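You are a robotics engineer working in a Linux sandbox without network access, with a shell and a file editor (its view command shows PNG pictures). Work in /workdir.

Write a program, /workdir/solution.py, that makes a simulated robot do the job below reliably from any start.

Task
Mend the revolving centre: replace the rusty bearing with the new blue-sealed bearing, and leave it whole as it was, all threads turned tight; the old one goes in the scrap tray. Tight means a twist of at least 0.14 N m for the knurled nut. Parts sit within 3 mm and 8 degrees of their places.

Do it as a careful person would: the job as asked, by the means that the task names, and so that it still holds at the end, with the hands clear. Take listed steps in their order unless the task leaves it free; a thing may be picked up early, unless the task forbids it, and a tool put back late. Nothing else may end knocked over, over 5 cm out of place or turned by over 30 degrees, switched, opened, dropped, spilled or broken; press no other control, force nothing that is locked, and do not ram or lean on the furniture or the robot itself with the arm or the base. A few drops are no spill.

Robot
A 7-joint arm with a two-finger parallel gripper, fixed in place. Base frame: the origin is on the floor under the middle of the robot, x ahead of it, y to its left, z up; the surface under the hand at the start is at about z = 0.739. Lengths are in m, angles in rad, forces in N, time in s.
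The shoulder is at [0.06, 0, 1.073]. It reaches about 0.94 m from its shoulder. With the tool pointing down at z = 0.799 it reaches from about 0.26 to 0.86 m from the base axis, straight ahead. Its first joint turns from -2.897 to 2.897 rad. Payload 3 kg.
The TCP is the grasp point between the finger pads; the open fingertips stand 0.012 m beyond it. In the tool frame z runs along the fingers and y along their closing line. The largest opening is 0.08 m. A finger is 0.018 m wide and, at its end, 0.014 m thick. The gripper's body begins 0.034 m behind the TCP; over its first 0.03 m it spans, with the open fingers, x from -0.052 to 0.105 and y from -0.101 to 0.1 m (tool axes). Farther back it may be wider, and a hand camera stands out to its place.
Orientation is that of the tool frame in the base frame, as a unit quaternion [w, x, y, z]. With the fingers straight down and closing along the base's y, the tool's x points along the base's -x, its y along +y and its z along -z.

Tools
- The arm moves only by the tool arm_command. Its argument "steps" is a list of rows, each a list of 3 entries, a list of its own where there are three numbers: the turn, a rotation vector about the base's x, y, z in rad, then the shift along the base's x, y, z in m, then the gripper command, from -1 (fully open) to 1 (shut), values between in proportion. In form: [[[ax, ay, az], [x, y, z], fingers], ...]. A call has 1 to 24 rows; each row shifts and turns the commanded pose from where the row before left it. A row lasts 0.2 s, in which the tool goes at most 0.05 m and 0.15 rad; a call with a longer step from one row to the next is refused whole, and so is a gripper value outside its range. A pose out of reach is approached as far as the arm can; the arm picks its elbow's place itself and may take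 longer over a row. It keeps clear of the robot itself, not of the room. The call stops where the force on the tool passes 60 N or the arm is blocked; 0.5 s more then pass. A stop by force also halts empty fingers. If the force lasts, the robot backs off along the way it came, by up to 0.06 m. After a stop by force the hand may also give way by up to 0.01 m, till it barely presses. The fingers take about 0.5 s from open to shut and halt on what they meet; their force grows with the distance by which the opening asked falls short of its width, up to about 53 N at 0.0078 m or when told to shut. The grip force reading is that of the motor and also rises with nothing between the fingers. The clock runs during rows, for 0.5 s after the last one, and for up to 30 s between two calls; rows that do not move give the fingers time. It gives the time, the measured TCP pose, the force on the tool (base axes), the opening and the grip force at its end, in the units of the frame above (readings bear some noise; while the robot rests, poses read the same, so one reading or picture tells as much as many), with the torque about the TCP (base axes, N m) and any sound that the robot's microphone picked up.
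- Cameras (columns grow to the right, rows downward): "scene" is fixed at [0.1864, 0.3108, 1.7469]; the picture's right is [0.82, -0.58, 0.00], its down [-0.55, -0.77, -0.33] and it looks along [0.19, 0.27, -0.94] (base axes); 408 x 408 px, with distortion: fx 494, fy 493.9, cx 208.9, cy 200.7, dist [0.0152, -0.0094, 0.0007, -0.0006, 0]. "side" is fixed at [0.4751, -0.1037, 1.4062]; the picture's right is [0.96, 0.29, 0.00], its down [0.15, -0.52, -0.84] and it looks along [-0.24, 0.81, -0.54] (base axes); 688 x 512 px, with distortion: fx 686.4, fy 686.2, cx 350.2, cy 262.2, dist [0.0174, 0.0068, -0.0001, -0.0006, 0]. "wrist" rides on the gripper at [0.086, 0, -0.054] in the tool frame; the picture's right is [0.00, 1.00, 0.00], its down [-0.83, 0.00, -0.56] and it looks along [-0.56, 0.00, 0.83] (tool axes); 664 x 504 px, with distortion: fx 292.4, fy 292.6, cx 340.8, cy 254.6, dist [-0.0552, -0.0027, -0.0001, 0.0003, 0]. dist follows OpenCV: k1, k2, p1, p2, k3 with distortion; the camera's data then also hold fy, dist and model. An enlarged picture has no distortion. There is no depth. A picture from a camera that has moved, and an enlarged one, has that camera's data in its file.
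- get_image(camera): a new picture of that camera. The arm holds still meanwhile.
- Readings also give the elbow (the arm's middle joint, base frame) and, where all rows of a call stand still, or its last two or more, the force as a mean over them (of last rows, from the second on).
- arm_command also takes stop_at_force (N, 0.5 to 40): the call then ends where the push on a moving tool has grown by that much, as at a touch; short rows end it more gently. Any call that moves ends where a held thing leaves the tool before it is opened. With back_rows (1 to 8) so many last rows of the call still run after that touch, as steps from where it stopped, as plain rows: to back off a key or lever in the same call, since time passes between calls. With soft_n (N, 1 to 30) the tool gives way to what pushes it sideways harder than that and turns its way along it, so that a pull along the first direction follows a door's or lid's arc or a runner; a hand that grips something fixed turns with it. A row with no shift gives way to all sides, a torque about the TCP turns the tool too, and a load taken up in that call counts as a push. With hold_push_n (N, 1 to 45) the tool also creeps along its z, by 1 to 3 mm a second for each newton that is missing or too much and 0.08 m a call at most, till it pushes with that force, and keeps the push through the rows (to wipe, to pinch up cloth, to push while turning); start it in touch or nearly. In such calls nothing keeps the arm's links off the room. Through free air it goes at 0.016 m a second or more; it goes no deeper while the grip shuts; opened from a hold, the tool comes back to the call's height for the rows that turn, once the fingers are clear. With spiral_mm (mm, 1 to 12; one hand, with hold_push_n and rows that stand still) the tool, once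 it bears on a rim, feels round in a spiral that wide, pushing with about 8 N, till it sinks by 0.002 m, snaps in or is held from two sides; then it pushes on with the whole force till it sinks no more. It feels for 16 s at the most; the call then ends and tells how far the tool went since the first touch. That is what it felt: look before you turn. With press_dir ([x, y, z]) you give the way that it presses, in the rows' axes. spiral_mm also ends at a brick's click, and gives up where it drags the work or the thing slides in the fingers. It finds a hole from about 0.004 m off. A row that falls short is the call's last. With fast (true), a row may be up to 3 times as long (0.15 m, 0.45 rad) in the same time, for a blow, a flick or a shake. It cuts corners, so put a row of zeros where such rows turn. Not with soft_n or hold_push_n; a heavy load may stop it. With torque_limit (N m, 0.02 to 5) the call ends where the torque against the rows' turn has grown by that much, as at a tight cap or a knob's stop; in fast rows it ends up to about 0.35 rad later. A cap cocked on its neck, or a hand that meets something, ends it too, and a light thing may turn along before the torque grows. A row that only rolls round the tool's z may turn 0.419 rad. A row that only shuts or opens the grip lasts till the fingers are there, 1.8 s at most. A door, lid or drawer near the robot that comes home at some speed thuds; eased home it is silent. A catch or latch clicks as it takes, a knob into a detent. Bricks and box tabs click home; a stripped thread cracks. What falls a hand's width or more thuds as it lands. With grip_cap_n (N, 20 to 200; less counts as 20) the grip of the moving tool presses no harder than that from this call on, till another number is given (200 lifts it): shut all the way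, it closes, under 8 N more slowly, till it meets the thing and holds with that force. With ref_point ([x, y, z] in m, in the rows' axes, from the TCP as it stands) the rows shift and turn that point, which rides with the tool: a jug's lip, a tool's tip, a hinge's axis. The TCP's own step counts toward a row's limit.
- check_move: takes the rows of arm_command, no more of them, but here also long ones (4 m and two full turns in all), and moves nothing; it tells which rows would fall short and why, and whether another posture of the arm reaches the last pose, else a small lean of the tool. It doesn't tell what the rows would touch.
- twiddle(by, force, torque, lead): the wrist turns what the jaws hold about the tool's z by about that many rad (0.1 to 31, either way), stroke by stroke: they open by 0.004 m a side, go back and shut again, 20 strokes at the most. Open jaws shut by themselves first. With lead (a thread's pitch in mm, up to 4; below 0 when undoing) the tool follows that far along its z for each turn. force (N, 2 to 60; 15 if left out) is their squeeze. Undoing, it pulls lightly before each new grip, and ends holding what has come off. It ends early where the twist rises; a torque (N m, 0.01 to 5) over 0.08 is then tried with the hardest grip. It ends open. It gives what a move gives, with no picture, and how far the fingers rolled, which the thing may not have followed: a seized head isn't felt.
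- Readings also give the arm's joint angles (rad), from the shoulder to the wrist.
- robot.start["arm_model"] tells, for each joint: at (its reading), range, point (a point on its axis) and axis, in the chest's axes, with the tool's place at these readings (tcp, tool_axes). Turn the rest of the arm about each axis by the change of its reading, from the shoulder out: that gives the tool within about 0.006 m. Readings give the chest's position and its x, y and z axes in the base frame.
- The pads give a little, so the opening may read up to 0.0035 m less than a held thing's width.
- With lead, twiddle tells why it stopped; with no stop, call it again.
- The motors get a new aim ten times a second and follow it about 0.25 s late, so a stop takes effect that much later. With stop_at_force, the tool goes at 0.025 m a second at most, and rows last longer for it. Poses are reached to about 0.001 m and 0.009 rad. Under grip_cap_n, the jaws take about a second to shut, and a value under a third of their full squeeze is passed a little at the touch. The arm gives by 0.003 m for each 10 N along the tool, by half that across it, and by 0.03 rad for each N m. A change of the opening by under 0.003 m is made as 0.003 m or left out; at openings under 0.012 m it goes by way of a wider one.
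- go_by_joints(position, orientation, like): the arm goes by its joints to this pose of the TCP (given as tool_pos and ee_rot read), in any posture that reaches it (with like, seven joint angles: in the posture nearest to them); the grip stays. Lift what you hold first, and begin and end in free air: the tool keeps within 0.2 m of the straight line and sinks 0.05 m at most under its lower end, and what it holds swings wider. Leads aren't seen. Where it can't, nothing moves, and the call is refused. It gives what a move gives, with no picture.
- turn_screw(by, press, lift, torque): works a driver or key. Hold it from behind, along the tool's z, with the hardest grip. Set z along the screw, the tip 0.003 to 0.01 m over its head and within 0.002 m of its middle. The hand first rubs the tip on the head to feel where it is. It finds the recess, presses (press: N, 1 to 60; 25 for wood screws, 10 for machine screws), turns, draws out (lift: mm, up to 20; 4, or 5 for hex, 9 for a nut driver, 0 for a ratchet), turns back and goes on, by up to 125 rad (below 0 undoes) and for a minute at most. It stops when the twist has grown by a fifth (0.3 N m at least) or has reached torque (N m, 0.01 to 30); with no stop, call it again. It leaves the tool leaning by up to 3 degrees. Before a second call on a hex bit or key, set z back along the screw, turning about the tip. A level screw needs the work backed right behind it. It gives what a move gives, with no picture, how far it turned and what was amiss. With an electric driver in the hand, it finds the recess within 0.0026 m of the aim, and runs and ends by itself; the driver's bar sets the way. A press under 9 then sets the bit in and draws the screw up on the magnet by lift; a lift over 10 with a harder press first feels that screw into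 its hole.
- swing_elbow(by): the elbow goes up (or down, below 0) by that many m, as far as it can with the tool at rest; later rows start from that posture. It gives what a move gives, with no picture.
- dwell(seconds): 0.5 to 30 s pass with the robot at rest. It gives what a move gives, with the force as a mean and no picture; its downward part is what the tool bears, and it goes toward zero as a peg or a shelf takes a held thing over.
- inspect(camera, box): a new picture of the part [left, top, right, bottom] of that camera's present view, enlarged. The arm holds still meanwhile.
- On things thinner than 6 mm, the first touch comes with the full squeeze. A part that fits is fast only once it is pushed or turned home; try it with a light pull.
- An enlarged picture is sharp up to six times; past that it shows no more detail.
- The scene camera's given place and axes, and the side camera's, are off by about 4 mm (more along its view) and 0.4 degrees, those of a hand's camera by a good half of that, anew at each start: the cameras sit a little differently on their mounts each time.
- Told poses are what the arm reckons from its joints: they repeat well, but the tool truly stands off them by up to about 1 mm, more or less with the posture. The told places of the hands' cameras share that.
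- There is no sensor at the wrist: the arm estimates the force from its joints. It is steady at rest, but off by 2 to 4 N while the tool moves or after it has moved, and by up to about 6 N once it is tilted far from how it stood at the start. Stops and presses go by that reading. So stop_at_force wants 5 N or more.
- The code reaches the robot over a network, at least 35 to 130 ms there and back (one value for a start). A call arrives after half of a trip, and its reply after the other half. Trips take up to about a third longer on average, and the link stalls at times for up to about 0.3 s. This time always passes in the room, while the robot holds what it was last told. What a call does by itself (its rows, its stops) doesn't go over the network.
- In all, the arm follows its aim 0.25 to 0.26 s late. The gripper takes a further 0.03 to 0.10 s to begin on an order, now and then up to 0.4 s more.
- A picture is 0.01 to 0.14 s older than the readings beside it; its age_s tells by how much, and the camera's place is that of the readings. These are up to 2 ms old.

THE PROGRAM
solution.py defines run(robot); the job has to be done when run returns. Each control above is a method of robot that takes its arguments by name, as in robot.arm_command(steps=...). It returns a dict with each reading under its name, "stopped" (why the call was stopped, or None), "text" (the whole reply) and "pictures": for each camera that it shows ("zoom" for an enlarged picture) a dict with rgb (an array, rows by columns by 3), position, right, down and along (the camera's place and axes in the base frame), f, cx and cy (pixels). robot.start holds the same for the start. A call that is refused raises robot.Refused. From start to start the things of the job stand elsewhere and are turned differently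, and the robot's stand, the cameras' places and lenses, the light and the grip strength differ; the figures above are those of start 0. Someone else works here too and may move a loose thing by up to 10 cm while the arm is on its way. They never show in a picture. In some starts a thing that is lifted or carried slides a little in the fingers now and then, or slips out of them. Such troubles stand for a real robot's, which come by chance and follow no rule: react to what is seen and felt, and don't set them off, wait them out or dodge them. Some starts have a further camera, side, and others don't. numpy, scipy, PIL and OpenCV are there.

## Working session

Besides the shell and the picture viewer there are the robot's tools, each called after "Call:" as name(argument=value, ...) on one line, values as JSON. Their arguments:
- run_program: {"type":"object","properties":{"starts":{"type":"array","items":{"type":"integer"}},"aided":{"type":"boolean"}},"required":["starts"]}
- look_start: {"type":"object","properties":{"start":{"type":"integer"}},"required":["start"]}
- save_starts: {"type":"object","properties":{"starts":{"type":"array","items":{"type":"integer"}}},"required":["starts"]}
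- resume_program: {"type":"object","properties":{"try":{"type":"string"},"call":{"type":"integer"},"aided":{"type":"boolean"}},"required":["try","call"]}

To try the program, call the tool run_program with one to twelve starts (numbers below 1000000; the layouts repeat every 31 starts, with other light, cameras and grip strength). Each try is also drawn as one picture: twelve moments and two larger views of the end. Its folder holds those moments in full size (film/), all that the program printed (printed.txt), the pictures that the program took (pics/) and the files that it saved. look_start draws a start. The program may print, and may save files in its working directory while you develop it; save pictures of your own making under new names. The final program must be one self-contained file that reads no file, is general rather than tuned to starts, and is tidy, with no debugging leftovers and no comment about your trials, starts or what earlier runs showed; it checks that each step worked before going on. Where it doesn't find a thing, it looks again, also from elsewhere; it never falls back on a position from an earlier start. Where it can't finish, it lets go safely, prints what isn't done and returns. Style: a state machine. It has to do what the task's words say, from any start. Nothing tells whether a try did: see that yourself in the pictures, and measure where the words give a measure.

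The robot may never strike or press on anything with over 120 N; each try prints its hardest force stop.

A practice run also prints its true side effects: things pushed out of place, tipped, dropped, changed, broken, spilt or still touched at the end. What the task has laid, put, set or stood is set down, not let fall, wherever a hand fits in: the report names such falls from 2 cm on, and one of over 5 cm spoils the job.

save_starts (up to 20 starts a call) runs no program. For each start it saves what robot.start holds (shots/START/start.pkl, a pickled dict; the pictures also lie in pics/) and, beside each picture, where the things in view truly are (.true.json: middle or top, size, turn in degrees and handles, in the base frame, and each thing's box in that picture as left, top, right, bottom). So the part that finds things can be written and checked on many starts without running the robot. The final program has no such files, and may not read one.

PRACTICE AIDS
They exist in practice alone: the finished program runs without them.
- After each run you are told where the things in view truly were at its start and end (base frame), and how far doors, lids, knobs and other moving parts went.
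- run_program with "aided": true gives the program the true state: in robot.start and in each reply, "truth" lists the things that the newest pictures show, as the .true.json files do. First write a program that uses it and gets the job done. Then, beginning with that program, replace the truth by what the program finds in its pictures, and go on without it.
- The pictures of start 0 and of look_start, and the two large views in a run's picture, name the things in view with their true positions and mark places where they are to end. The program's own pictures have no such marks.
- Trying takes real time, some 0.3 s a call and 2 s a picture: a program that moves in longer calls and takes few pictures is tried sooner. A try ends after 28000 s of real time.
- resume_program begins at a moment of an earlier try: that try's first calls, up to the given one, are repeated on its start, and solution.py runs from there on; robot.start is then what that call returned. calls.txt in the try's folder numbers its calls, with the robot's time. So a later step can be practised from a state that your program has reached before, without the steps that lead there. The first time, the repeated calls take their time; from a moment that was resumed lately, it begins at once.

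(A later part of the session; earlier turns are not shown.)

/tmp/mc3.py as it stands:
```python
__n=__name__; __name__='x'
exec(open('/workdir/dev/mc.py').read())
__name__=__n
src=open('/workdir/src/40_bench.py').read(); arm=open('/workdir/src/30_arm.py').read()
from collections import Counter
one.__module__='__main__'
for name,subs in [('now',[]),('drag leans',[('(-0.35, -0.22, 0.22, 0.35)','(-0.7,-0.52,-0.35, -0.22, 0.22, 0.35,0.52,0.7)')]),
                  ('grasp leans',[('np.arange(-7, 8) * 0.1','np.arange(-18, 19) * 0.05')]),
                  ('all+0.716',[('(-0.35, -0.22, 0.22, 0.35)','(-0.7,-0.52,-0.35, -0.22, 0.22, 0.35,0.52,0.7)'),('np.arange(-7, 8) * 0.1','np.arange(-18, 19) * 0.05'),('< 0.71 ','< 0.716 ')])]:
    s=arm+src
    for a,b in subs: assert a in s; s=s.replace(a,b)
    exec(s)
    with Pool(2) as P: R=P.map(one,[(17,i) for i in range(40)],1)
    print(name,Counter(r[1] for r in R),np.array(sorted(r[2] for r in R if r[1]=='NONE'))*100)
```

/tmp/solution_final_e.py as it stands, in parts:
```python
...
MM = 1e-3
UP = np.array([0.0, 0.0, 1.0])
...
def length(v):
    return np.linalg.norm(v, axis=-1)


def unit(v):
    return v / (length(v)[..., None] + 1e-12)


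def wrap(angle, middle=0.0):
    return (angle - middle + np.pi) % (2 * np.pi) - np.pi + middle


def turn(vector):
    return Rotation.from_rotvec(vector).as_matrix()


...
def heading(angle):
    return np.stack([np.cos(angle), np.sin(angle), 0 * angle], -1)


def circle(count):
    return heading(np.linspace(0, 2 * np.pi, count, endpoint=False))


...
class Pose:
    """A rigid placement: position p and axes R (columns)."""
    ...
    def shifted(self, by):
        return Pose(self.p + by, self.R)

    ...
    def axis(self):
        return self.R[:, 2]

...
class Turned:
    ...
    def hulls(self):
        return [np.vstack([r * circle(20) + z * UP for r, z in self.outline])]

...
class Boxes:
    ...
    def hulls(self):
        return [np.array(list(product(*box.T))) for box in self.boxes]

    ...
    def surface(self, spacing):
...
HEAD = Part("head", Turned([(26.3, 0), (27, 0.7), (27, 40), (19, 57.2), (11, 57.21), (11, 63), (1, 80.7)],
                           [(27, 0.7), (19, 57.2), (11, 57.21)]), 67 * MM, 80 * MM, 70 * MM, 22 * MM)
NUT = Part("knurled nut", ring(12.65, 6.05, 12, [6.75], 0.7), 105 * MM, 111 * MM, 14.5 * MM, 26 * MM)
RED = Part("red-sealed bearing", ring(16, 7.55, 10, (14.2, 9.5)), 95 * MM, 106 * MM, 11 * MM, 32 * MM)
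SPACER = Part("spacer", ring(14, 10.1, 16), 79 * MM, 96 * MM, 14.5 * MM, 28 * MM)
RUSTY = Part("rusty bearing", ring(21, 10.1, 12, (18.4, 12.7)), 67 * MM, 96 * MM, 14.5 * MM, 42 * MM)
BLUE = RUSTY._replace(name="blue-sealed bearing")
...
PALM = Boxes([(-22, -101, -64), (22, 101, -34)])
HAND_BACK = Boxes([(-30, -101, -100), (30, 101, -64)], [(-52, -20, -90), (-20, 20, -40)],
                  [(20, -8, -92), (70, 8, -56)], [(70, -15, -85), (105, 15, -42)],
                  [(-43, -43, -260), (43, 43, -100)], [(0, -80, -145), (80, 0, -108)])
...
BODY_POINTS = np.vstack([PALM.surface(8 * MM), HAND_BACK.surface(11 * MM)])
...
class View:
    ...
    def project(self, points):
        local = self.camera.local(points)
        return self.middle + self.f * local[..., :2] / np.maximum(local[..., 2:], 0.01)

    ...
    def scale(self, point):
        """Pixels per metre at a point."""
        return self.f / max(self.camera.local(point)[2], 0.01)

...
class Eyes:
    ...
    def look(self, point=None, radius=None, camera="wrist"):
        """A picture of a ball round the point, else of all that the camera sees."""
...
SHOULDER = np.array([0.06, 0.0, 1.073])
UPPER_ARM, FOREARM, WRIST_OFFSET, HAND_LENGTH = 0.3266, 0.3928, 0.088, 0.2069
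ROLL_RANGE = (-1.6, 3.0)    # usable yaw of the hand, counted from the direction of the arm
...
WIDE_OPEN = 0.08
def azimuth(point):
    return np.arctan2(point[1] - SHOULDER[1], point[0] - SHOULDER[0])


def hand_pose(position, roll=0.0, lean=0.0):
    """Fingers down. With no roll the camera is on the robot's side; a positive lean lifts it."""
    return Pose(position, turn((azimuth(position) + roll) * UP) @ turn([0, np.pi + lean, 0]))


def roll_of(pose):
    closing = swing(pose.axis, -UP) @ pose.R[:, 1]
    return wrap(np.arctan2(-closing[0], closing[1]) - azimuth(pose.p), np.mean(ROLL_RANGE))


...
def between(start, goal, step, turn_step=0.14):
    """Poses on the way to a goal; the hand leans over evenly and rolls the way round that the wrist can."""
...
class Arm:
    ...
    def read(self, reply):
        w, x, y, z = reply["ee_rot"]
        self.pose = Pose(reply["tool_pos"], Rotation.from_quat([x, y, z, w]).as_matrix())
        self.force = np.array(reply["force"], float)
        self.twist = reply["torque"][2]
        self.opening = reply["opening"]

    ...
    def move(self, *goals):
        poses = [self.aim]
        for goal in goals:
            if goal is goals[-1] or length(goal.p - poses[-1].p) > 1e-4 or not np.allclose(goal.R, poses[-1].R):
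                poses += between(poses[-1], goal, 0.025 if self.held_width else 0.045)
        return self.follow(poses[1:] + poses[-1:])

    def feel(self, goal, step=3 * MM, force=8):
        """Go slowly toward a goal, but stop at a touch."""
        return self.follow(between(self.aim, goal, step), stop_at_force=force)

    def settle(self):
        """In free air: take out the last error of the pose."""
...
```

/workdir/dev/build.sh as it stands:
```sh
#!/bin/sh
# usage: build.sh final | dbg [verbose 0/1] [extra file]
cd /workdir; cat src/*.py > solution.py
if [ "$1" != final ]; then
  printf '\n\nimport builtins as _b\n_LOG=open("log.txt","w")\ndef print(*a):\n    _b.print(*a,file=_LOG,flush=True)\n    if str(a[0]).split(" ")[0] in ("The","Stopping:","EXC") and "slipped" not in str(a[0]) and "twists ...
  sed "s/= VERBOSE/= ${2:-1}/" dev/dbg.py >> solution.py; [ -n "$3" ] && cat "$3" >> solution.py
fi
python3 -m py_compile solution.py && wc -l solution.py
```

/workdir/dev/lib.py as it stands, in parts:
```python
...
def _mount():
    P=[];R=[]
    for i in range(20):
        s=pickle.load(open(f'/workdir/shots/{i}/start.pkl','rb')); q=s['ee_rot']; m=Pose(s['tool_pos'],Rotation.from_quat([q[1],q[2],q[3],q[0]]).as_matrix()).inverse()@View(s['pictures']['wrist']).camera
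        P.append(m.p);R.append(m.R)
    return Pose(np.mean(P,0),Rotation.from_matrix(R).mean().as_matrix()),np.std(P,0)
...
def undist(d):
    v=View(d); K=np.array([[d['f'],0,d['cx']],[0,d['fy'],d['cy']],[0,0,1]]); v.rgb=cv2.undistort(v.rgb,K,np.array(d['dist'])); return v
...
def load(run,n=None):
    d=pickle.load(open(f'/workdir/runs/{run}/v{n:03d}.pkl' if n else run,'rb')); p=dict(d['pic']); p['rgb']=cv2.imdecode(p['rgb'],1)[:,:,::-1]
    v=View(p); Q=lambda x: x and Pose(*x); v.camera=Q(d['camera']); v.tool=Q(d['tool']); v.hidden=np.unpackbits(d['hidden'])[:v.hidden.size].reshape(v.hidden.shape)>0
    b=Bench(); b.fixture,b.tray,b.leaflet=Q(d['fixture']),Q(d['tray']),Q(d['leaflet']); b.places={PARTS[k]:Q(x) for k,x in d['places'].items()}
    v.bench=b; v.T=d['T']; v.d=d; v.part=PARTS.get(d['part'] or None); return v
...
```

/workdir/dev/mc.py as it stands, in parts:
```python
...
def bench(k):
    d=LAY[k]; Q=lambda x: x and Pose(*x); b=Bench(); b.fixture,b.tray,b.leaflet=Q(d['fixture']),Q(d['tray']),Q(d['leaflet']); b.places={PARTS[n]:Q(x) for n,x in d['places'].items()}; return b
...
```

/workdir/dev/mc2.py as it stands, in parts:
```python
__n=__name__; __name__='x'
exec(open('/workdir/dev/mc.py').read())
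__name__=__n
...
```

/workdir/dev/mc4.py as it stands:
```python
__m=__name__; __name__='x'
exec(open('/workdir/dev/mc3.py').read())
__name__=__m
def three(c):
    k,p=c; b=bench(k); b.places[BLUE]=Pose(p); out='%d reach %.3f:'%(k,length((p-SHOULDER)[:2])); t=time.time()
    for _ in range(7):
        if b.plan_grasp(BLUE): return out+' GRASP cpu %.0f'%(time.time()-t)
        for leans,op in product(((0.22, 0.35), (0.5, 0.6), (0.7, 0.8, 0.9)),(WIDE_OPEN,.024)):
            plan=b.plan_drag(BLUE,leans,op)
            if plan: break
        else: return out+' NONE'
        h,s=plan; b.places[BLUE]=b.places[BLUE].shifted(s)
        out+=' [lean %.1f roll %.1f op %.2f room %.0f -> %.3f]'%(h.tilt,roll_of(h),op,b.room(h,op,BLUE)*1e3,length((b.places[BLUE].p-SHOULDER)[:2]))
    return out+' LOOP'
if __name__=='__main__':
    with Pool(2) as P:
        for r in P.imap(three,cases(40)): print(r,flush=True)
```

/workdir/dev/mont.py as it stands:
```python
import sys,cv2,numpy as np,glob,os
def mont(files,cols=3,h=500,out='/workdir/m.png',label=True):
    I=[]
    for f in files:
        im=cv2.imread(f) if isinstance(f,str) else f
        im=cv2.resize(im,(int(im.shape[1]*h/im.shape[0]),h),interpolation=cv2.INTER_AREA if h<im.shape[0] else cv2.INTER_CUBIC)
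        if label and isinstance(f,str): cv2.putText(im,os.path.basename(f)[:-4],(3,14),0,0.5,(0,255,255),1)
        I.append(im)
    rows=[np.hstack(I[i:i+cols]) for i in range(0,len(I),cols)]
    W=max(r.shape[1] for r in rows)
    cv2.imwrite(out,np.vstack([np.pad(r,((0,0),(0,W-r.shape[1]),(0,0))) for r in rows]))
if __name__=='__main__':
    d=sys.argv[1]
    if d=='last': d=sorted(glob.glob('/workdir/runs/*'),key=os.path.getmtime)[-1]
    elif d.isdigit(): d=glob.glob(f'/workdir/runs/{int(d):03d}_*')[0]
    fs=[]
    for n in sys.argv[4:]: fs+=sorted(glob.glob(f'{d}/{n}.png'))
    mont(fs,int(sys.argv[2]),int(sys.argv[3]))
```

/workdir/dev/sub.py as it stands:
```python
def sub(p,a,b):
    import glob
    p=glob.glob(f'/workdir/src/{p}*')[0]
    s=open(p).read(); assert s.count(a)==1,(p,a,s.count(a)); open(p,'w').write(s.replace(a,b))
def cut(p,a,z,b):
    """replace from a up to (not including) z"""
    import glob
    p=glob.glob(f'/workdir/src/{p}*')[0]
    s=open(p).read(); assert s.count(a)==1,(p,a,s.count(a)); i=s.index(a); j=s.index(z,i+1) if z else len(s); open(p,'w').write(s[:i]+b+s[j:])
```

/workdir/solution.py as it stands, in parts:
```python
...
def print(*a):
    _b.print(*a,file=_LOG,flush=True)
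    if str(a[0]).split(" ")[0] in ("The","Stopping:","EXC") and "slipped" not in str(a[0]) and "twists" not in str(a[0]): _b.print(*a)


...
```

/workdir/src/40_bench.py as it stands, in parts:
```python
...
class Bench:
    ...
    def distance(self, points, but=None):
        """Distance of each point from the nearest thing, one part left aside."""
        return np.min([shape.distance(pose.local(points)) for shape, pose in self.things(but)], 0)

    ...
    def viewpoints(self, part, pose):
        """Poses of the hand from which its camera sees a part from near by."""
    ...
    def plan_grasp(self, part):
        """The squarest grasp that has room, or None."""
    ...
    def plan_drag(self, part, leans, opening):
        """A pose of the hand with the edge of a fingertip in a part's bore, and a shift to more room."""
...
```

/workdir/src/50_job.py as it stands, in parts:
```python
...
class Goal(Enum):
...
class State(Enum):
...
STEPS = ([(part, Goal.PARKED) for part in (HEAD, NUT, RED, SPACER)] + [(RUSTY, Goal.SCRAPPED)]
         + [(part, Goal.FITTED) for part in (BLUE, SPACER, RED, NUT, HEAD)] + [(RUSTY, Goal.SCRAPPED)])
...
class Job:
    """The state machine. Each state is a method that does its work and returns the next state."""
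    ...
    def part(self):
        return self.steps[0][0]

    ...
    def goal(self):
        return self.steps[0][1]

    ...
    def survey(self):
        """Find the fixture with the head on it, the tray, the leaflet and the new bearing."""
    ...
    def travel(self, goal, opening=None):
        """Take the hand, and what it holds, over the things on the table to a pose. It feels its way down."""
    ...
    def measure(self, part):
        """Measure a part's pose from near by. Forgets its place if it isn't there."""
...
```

View /workdir/runs/058_start26/film.png

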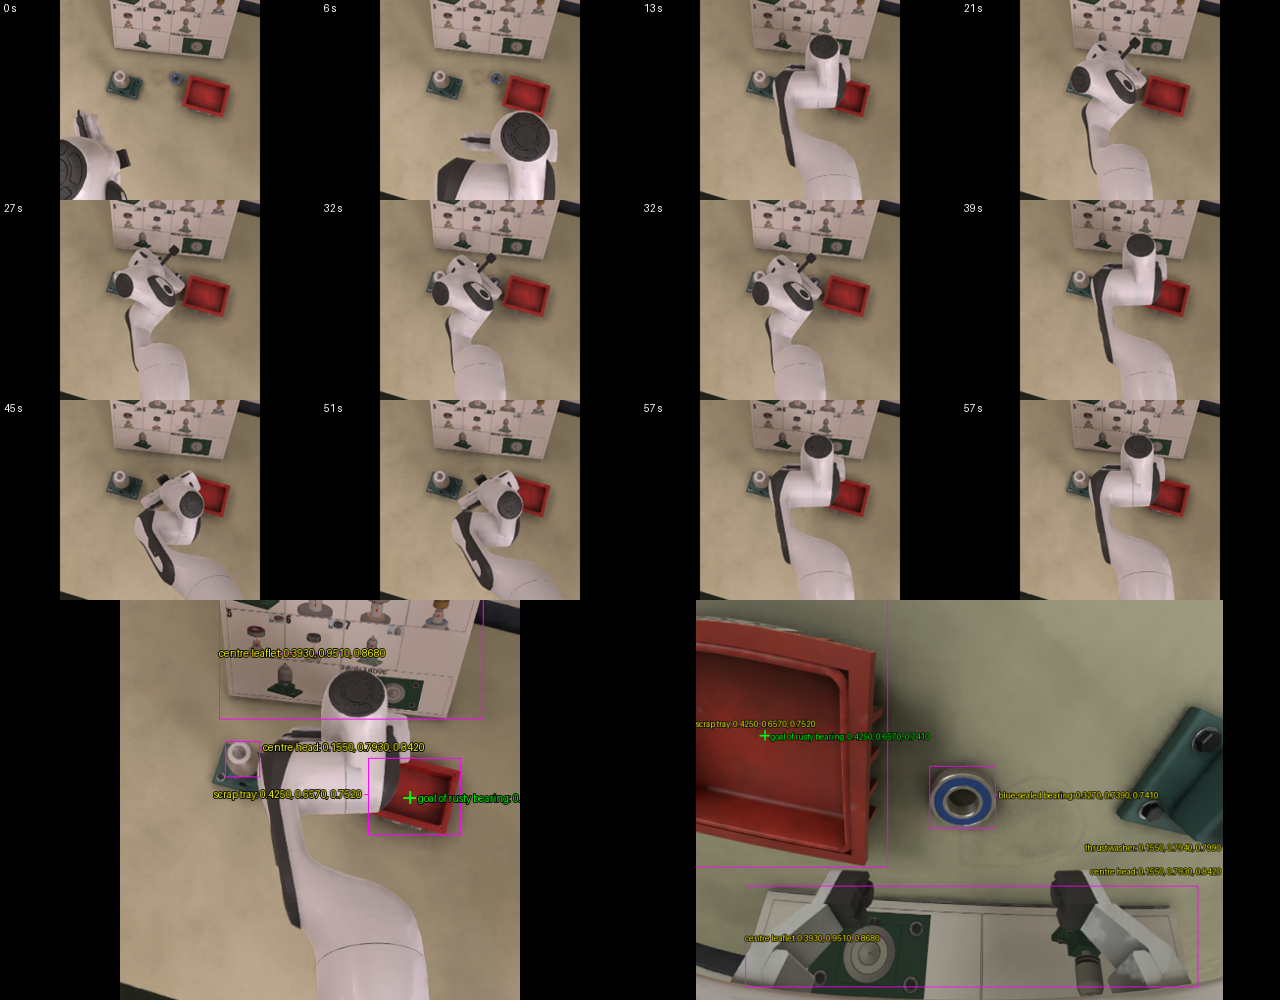

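```bash
cd /workdir && python3 - <<'EOF'
import sys; sys.path.insert(0,'dev')
from sub import sub,cut
cut('30','def within_reach(pose):','def between(','''def wrist_of(pose):
    """With the elbow up: the wrist's place, the forearm's direction, and the way from the wrist to the hand's axis."""
    forearm = heading(azimuth(pose.p))
    for _ in range(4):
        across = unit(forearm - (forearm @ pose.axis) * pose.axis)
        span = pose.p - HAND_LENGTH * pose.axis - WRIST_OFFSET * across - SHOULDER
        bend = np.arccos(min(1.0, (span @ span + FOREARM ** 2 - UPPER_ARM ** 2) / (2 * length(span) * FOREARM)))
        forearm = turn(bend * unit(np.cross(UP, span))) @ unit(span)
    return SHOULDER + span, forearm, across


def within_reach(pose):
    """Whether the arm takes this pose without stretching out or straightening its wrist."""
    wrist, forearm, across = wrist_of(pose)
    roll = wrap(np.arctan2(-across @ pose.R[:, 1], -across @ pose.R[:, 0]), np.mean(ROLL_RANGE))
    return (0.28 < length(wrist - SHOULDER) < 0.71 and -0.6 < forearm @ pose.axis < 0.93
            and ROLL_RANGE[0] - 0.2 < roll < ROLL_RANGE[1] + 0.3)


def forearm_balls(pose):
    wrist, forearm, _ = wrist_of(pose)
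    return wrist + FOREARM_BALLS @ [-forearm, unit(np.cross(forearm, pose.axis))]


''')
sub('10','''BODY_POINTS = np.vstack([PALM.surface(8 * MM), HAND_BACK.surface(11 * MM)])
''','''BODY_POINTS = np.vstack([PALM.surface(8 * MM), HAND_BACK.surface(11 * MM)])

# The wrist and forearm are filled by balls, whose middles lie so far behind the wrist and to its left.
FOREARM_BALLS = np.array([(0, 0), (0, 27), (0, 54), (0, 80), (50, 80), (100, 70), (150, 40), (200, 0)]) * MM
BALL_RADIUS = 55 * MM
''')
EOF
cat > /tmp/t.py <<'EOF'
exec(open('/workdir/dev/lib.py').read())
v=load('058_start26',7); b=v.bench
for roll,lean,p0,p1 in ((2.4,.7,(169.5,7.5,23.5),(155.2,-9.9,25)),(0.4,-.5,(135.5,-59.6,23.3),(125.6,-63.8,23.6))):
  for p in (p0,p1):
    top=b.fixture.p+np.array([192,-34,12])*MM
    h=Pose(b.fixture.p+np.array(p)*MM,hand_pose(top,roll,lean).R)
    B=forearm_balls(h); d=b.distance(h(BODY_POINTS),BLUE)
    print(round(roll_of(h),2),'body',(d.min()*1e3).round(1),BODY_POINTS[d.argmin()]*1e3,'balls',(b.distance(B,BLUE)*1e3).round(),'wrist',(B[0]-b.fixture.p)*1e3)
EOF
python3 /tmp/t.py
```

```text
2.36 body 9.8 [ -43.  -43. -164.] balls [142. 130. 122. 120. 165. 213. 265. 316.] wrist [  74.82 -136.04  168.36]
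2.35 body 9.9 [ -43.    -43.   -142.67] balls [155. 147. 142. 143. 188. 235. 284. 337.] wrist [  66.82 -152.03  175.13]
0.34 body 7.6 [ 22.   -85.46 -34.  ] balls [185. 198. 187. 174. 220. 271. 328. 377.] wrist [  83.36 -218.85  173.21]
0.33 body 7.9 [ 22.   -93.23 -34.  ] balls [192. 202. 189. 178. 224. 274. 331. 383.] wrist [  73.45 -223.05  173.51]
```

```bash
cd /workdir && ls runs/058_start26/pics | head -8; python3 - <<'EOF'
import cv2,numpy as np
a=[cv2.imread(f'/workdir/runs/058_start26/film/{n}.png') for n in ('00_0s','04_27s','05_32s')]
print(a[0].shape); s=a[0].shape[0]/200
c=[a[0][int(100*s):,:int(100*s)]]+[x[int(30*s):int(130*s),int(35*s):int(135*s)] for x in a[1:]]
cv2.imwrite('/workdir/m.png',np.hstack([cv2.resize(x,(520,520),interpolation=cv2.INTER_CUBIC) for x in c]))
EOF
```

```text
000_scene.json
000_scene.png
000_side.json
000_side.png
000_wrist.json
000_wrist.png
003_zoom.json
003_zoom.png
(400, 640, 3)
```

View /workdir/m.png

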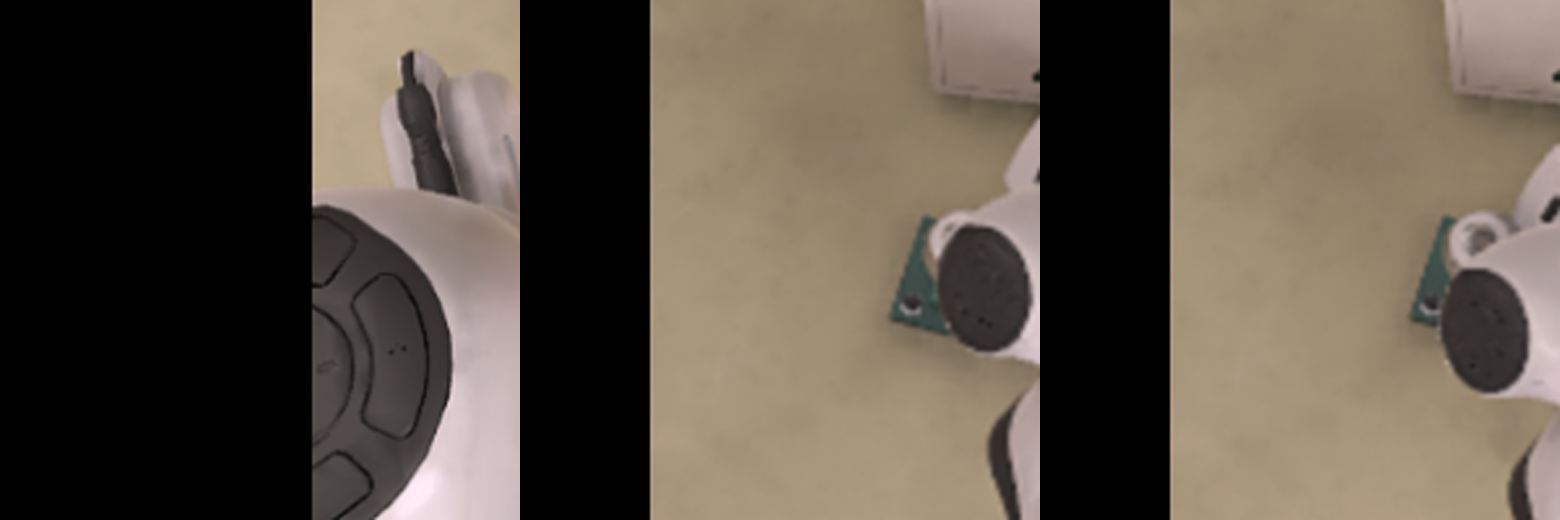

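```bash
cd /workdir && cat > dev/lean2.py <<'EOF'

def _run2(s):
    s.past = [State.SURVEY, State.SURVEY]
    s.survey()
    b, arm = s.bench, s.arm
    s.past.append(State.LOCATE)
    s.measure(BLUE)
    b.reachable = lambda h: within_reach(h) and h.axis @ heading(azimuth(h.p)) > 0.3
    hook, shift = b.plan_drag(BLUE, (0.7, 0.8, 0.9), WIDE_OPEN)
    s.travel(hook.shifted(0.012 * UP), WIDE_OPEN)
    arm.settle()
    arm.feel(hook.shifted(-4.5 * MM * UP), 2 * MM)
    arm.feel(arm.aim.shifted(shift), 5 * MM, 15)
    print('The force', arm.force, arm.twist, hook.tilt, roll_of(hook))
    s.eyes.lenses['side'] = s.robot.start['pictures']['side']
    for cam in ('side', 'scene'):
        v = s.eyes.look(arm.pose(np.array([0, 0, -0.13])), 0.2, cam)
        im = (np.sqrt(v.rgb[:, :, ::-1]) * 16).astype(np.uint8).copy()
        cv2.imwrite(cam + '_raw.png', im)
        for hull in [*HAND_BACK.hulls(), *PALM.hulls()]:
            cv2.polylines(im, [cv2.convexHull(v.project(arm.pose(hull)).astype(np.int32))], True, (0, 255, 0))
        for p in forearm_balls(arm.pose):
            cv2.circle(im, tuple(v.project(p).astype(int).tolist()), int(BALL_RADIUS * v.scale(p)), (255, 0, 0))
        cv2.imwrite(cam + '_model.png', im)
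    arm.move(arm.pose.shifted(0.08 * UP))
STEPS[:] = [(BLUE, Goal.PARKED)]
Job.run = _run2
EOF
dev/build.sh dbg 1 dev/lean2.py
```

```text
1615 solution.py
```

Call:
run_program(starts=[26], aided=true)

```text
start 26: the program ran to its end; ended at 40 s after 27 calls; force stops 0; side effects: none; picture: runs/059_start26/film.png
truly, at the start (base frame, m): blue-sealed bearing middle [0.348, 0.759, 0.741], turned 49.0 degrees; centre head middle [0.155, 0.794, 0.842], turned -34.0 degrees; scrap top [0.425, 0.657, 0.741], turned -34.0 degrees
truly, at the end (base frame, m): blue-sealed bearing middle [0.337, 0.743, 0.741], turned 48.0 degrees; centre head middle [0.155, 0.793, 0.842], turned -38.0 degrees; scrap top [0.425, 0.657, 0.741], turned -34.0 degrees; centre leaflet middle [0.393, 0.951, 0.868], turned -25.0 degrees; scrap tray middle [0.425, 0.657, 0.752], turned -34.0 degrees
The force [4.6 4.2 3.4] -0.27 0.6999999999999997 2.358107748150081
```

```bash
cd /workdir && python3 dev/mont.py runs/059_start26 2 700 side_model scene_model
```

```text
(no output)
```

View /workdir/m.png

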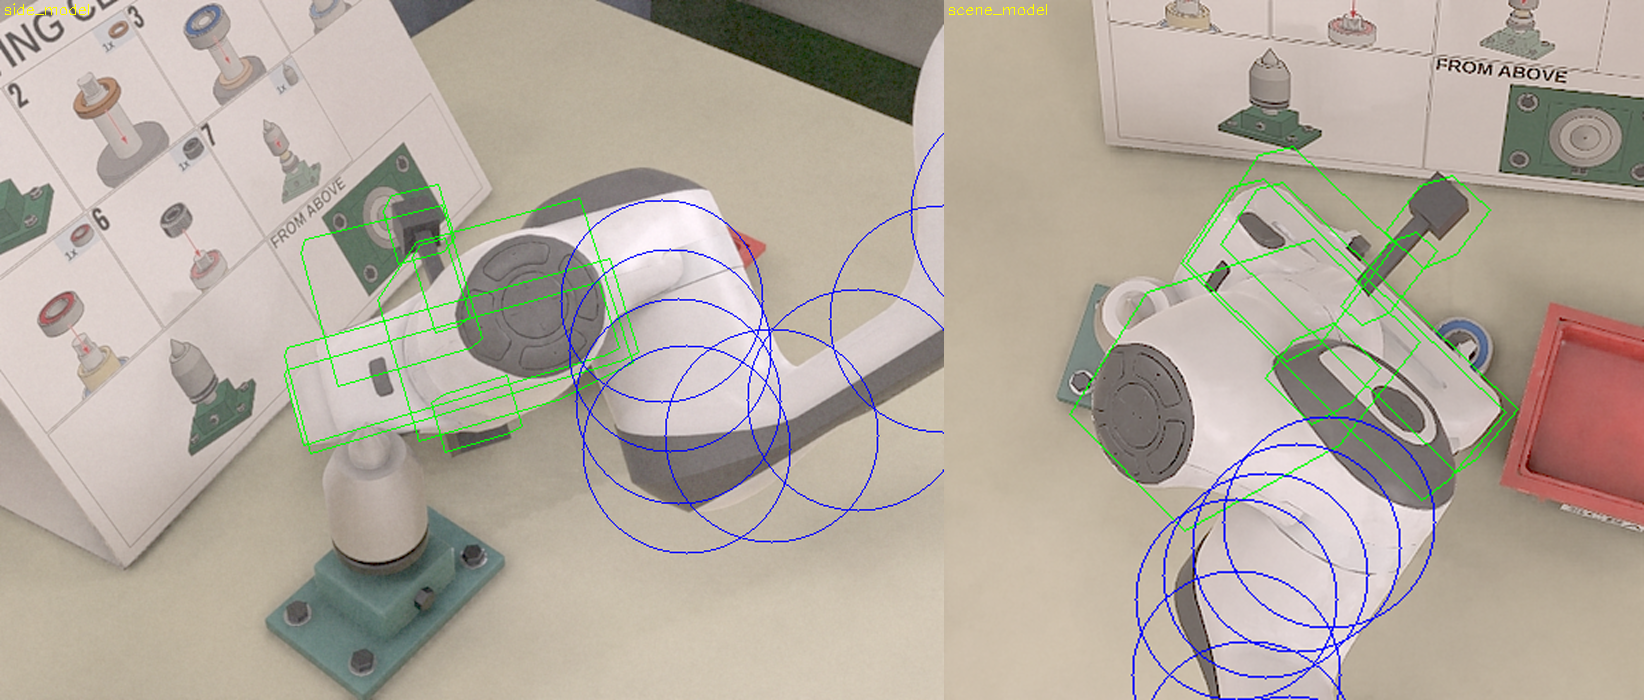

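```bash
cd /workdir && python3 - <<'EOF'
import cv2,numpy as np
a=cv2.imread('/workdir/runs/059_start26/side_raw.png'); b=cv2.imread('/workdir/runs/059_start26/scene_raw.png'); print(a.shape,b.shape)
s=a.shape[0]/700; A=a[int(160*s):int(600*s),int(240*s):int(680*s)]
s=b.shape[0]/700; B=b[int(130*s):int(570*s),int(90*s):int(530*s)]
f=lambda x: cv2.resize(np.clip((x/255.)**3*1.6*255,0,255).astype(np.uint8),(800,800),interpolation=cv2.INTER_CUBIC)
cv2.imwrite('/workdir/m.png',np.hstack([f(A),f(B)]))
EOF
```

```text
(510, 688, 3) (408, 408, 3)
```

View /workdir/m.png

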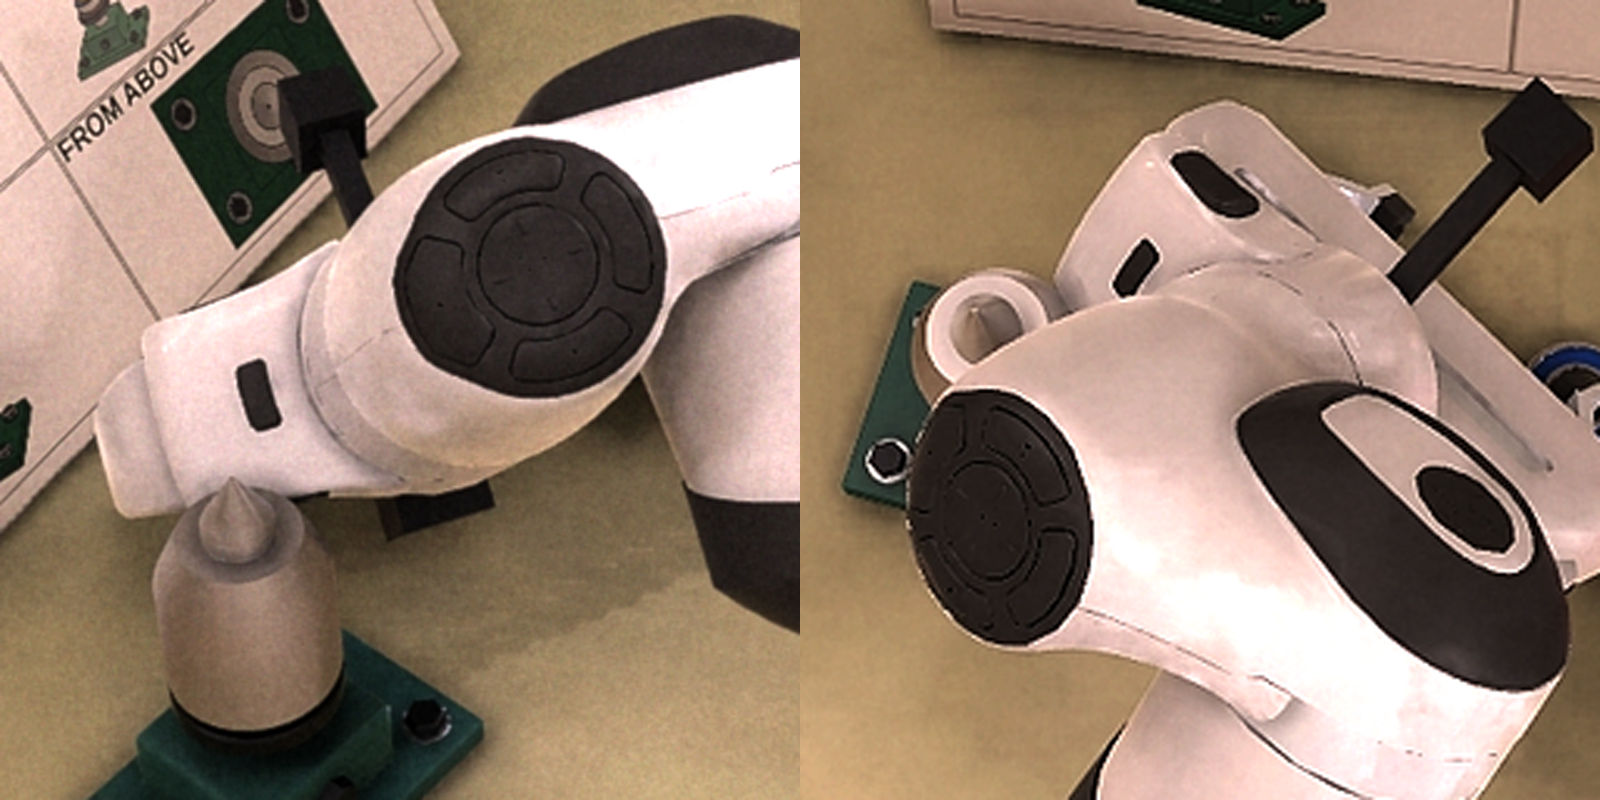

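```bash
cd /workdir && python3 - <<'EOF'
import sys; sys.path.insert(0,'dev')
from sub import sub,cut
sub('10','[(0, -80, -145), (80, 0, -108)])','[(-32, -98, -145), (32, -43, -100)])')
sub('10','[(0, 0), (0, 27), (0, 54), (0, 80), (50, 80), (100, 70), (150, 40), (200, 0)]','[(0, -30), (0, 5), (0, 40), (0, 75), (50, 80), (100, 70), (150, 40), (200, 0)]')
EOF
cat > /tmp/t.py <<'EOF'
exec(open('/workdir/dev/lib.py').read())
out=[]
for i in range(31):
    try: s=pickle.load(open(f'/workdir/shots/{i}/start.pkl','rb'))
    except FileNotFoundError: continue
    q=s['ee_rot']; pose=Pose(s['tool_pos'],Rotation.from_quat([q[1],q[2],q[3],q[0]]).as_matrix())
    if 'side' not in s['pictures']: continue
    v=undist(s['pictures']['side']); c=pose(np.array([0,0,-.11])); u=v.project(c); r=.15*v.scale(c)
    if u.min()<r*.5 or u[0]>v.rgb.shape[1]-r*.5 or u[1]>v.rgb.shape[0]-r*.5: continue
    k=400/(2*r); M=np.array([[k,0,200-k*u[0]],[0,k,200-k*u[1]]]); im=cv2.warpAffine(v.rgb[:,:,::-1].astype(np.uint8),M,(400,400),flags=cv2.INTER_CUBIC)
    for n,hull in enumerate([*HAND_BACK.hulls(),*PALM.hulls()]):
        if n in (0,5): cv2.polylines(im,[cv2.convexHull(((v.project(pose(hull))-u)*k+200).astype(np.int32))],True,(0,0,255) if n==5 else (0,255,0))
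    cv2.putText(im,str(i),(3,20),0,.7,(0,255,255),2); out.append(im)
print(len(out)); out=(out+[out[0]*0]*8)[:8]
cv2.imwrite('/workdir/m.png',np.vstack([np.hstack(out[:4]),np.hstack(out[4:])]))
EOF
python3 /tmp/t.py
```

```text
15
```

View /workdir/m.png

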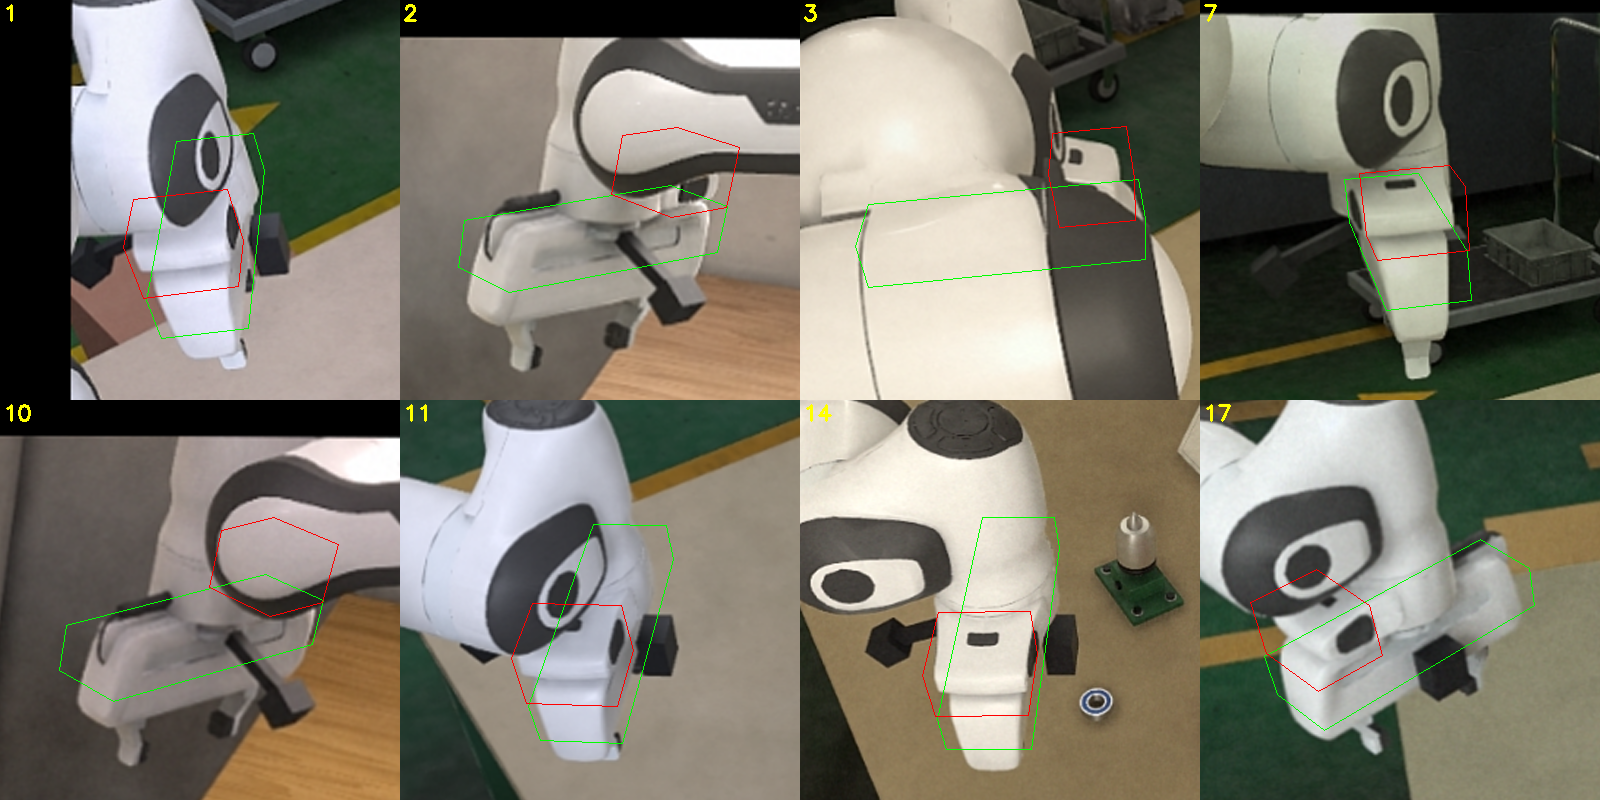

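```bash
cd /workdir && python3 - <<'EOF'
import sys; sys.path.insert(0,'dev')
from sub import sub,cut
sub('10','[(-32, -98, -145), (32, -43, -100)])','[(-32, -98, -139), (32, -43, -100)])')
sub('40','''    def room(self, hand, opening, but=None):
        """Clearance of the hand's body, which is known less well, or of its fingers if that is less."""
''','''    def forearm_room(self, hand):
        wrist, forearm, _ = wrist_of(hand)
        balls = wrist + FOREARM_BALLS @ [-forearm, unit(np.cross(forearm, hand.axis))]
        return min(self.distance(balls).min(), balls[:, 2].min() - self.table) - BALL_RADIUS

    def room(self, hand, opening, but=None):
        """The least clearance of the fingers, of the hand's body, which is known less well, and of the forearm."""
''')
sub('40','''        return min(fingers, above, self.distance(body, but).min() - 4 * MM)
''','''        return min(fingers, above, self.distance(body, but).min() - 4 * MM, self.forearm_room(hand))
''')
sub('40','''                    self.distance(pose(points)).min() < 5 * MM or pose(points)[:, 2].min() < self.table + 5 * MM
''','''                    self.distance(pose(points)).min() < 5 * MM or pose(points)[:, 2].min() < self.table + 5 * MM
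                    or self.forearm_room(pose) < 0
''')
cut('30','def forearm_balls(pose):','def between(','')
EOF
time python3 dev/mc4.py | grep -v "^[0-9]* reach [0-9.]*: GRASP"
```

```text
26 reach 0.858: [lean 0.4 roll -0.3 op 0.08 room 3 -> 0.844] GRASP cpu 2
17 reach 0.858: [lean 0.5 roll 3.1 op 0.08 room 4 -> 0.841] GRASP cpu 2
26 reach 0.861: [lean 0.4 roll 0.8 op 0.08 room 12 -> 0.853] [lean 0.3 roll 2.9 op 0.08 room 5 -> 0.838] GRASP cpu 3
26 reach 0.863: [lean 0.5 roll 3.1 op 0.08 room 12 -> 0.828] GRASP cpu 3
17 reach 0.863: [lean 0.5 roll 2.2 op 0.08 room 11 -> 0.835] GRASP cpu 2
26 reach 0.863: [lean 0.5 roll -0.1 op 0.08 room 9 -> 0.849] [lean 0.3 roll 2.9 op 0.08 room 11 -> 0.836] GRASP cpu 3
17 reach 0.867: NONE
26 reach 0.868: [lean 0.6 roll 3.1 op 0.08 room 10 -> 0.849] [lean 0.4 roll 0.3 op 0.08 room 14 -> 0.804] GRASP cpu 3
26 reach 0.870: [lean 0.5 roll -0.1 op 0.08 room 10 -> 0.855] [lean 0.3 roll 2.9 op 0.08 room 9 -> 0.843] GRASP cpu 3
17 reach 0.872: [lean 0.5 roll 2.2 op 0.08 room 21 -> 0.830] GRASP cpu 1
17 reach 0.873: [lean 0.5 roll 2.4 op 0.08 room 19 -> 0.831] GRASP cpu 1
17 reach 0.874: NONE
17 reach 0.878: [lean 0.7 roll 3.1 op 0.08 room 3 -> 0.878] GRASP cpu 1
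17 reach 0.879: [lean 0.6 roll 2.4 op 0.08 room 13 -> 0.837] GRASP cpu 1
17 reach 0.879: [lean 0.7 roll 3.1 op 0.08 room 3 -> 0.879] [lean 0.7 roll 3.1 op 0.08 room 5 -> 0.879] NONE
26 reach 0.879: NONE
17 reach 0.880: NONE
17 reach 0.884: [lean 0.6 roll 2.9 op 0.08 room 14 -> 0.855] GRASP cpu 1
17 reach 0.886: [lean 0.6 roll 2.6 op 0.08 room 10 -> 0.844] GRASP cpu 1
17 reach 0.892: [lean 0.7 roll 2.6 op 0.08 room 16 -> 0.850] GRASP cpu 1
17 reach 0.892: NONE
17 reach 0.894: [lean 0.7 roll 2.6 op 0.08 room 16 -> 0.852] GRASP cpu 1
17 reach 0.894: NONE
17 reach 0.894: NONE
17 reach 0.898: NONE
2 reach 0.898: [lean 0.8 roll 2.4 op 0.08 room 5 -> 0.874] GRASP cpu 1
17 reach 0.900: NONE
17 reach 0.904: NONE
17 reach 0.904: NONE
17 reach 0.907: NONE
17 reach 0.911: NONE
17 reach 0.917: NONE
17 reach 0.925: NONE
17 reach 0.926: NONE
17 reach 0.931: NONE
17 reach 0.934: NONE
17 reach 0.934: NONE
real	0m29.060s
user	0m55.847s
sys	0m0.143s
```

```bash
cd /workdir && for lim in 0.714 0.717; do sed -i "s/< 0\.71[0-9]* and/< $lim and/" src/30_arm.py; echo $lim; python3 dev/mc4.py | grep -E "NONE|LOOP" | cut -c1-150; done; sed -i "s/< 0\.71[0-9]* and/< 0.71 and/" src/30_arm.py; grep -n "0.71 and" src/30_arm.py
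```

```text
0.714
17 reach 0.867: NONE
26 reach 0.879: NONE
17 reach 0.892: NONE
17 reach 0.894: NONE
17 reach 0.894: NONE
17 reach 0.898: NONE
17 reach 0.900: NONE
17 reach 0.904: NONE
17 reach 0.904: NONE
17 reach 0.907: NONE
17 reach 0.911: NONE
17 reach 0.917: NONE
17 reach 0.925: NONE
17 reach 0.926: NONE
17 reach 0.931: NONE
17 reach 0.934: NONE
17 reach 0.934: NONE
0.717
17 reach 0.892: NONE
17 reach 0.894: NONE
17 reach 0.894: NONE
17 reach 0.898: NONE
17 reach 0.900: NONE
17 reach 0.904: NONE
17 reach 0.904: [lean 0.8 roll 2.8 op 0.08 room 11 -> 0.900] NONE
17 reach 0.907: NONE
17 reach 0.911: NONE
17 reach 0.917: NONE
17 reach 0.925: NONE
17 reach 0.926: NONE
17 reach 0.931: NONE
17 reach 0.934: NONE
17 reach 0.934: NONE
40:    return (0.28 < length(wrist - SHOULDER) < 0.71 and -0.6 < forearm @ pose.axis < 0.93
```

```bash
cd /workdir && python3 - <<'EOF'
import re
for f,p in (('dev/mc.py','BLUE'),('dev/mc2.py','what')):
    s=open(f).read()
    s=s.replace(f"b.plan_drag({p},WIDE_OPEN) or b.plan_drag({p},.024)",f"any(b.plan_drag({p},*x) for x in product(((0.22,0.35),(0.5,0.6),(0.7,0.8,0.9)),(WIDE_OPEN,.024)))")
    open(f,'w').write(s)
EOF
cat > /tmp/t.py <<'EOF'
__name__='x'
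src=open('/workdir/dev/mc.py').read()
exec(src)
import sys
if len(sys.argv)>1:
    for _f in sorted(glob.glob('/tmp/src_v9/*.py')): exec(compile(open(_f).read(),_f,'exec'))
    PARTS={p.name:p for p in (HEAD,NUT,RED,SPACER,RUSTY,BLUE)}
for k in range(31):
    b=bench(k); o=[]
    for p in (BLUE,SPACER,RED,NUT,HEAD):
        g=b.plan_grasp(p); o.append(g and '%.1f/%.1f/%.0f'%(g.pose.tilt,roll_of(g.pose),b.room(g.pose,g.opening,p)*1e3))
    print(k,*o,len(list(b.viewpoints(BLUE,b.places[BLUE]))))
EOF
python3 /tmp/t.py > /tmp/new.txt & python3 /tmp/t.py old > /tmp/old.txt; wait; diff /tmp/old.txt /tmp/new.txt; python3 dev/mc.py 20 | head -1; python3 dev/mc2.py 14
```

```text
Counter({'grasp': 590, 'drag': 19, 'NONE': 11})
[(('head', 'ok'), 124), (('knurled nut', 'ok'), 62), (('red-sealed bearing', 'ok'), 62), (('spacer', 'ok'), 62), (('tray', 'ok'), 124)]
```

```bash
cd /workdir && python3 - <<'EOF'
import sys; sys.path.insert(0,'dev')
from sub import sub,cut
sub('50','''    PARKED = "take off the"
    SCRAPPED = "lay in the scrap tray the"
    FITTED = "fit the"
''','''    PARKED = "take off the {}"
    SCRAPPED = "lay the {} in the scrap tray"
    FITTED = "fit the {}"
''')
sub('50','''        for part, goal in dict.fromkeys(self.steps):
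            print(f"Not done: {goal.value} {part.name}.")
''','''        for part, goal in self.steps[:-1] or self.steps:
            print(f"Not done: {goal.value.format(part.name)}.")
''')
sub('50','''STEPS = ([''','''# The last step makes sure that the rusty bearing still lies in the tray.
STEPS = ([''')
EOF
dev/build.sh dbg 1
```

```text
1590 solution.py
```

Call:
run_program(starts=[577215,1102], aided=true)

```text
start 577215: the program ran to its end; ended at 607 s after 413 calls; force stops 0; side effects: none; picture: runs/060_start577215/film.png
truly, at the start (base frame, m): blue-sealed bearing middle [0.348, 0.759, 0.741], turned 49.0 degrees; centre head middle [0.155, 0.794, 0.842], turned -34.0 degrees; scrap top [0.425, 0.657, 0.741], turned -34.0 degrees
truly, at the end (base frame, m): blue-sealed bearing middle [0.155, 0.794, 0.808], turned 63.0 degrees; centre head middle [0.155, 0.794, 0.842], turned -38.0 degrees; rusty bearing middle [0.426, 0.663, 0.747], turned -45.0 degrees; scrap top [0.425, 0.657, 0.741], turned -34.0 degrees; scrap tray middle [0.425, 0.657, 0.752], turned -34.0 degrees
The revolving centre is mended.

start 1102: the program ran to its end; ended at 632 s after 439 calls; force stops 0; side effects: none; picture: runs/060_start1102/film.png
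truly, at the start (base frame, m): blue-sealed bearing middle [0.139, 0.841, 0.739], turned -137.0 degrees; centre head middle [0.107, 0.774, 0.84], turned -32.0 degrees; scrap top [0.383, 0.65, 0.739], turned -32.0 degrees
truly, at the end (base frame, m): blue-sealed bearing middle [0.107, 0.774, 0.806], turned -130.0 degrees; centre head middle [0.107, 0.774, 0.84], turned -33.0 degrees; rusty bearing middle [0.382, 0.654, 0.745], turned -54.0 degrees; scrap top [0.383, 0.65, 0.739], turned -32.0 degrees; scrap tray middle [0.383, 0.65, 0.75], turned -32.0 degrees
The revolving centre is mended.
```

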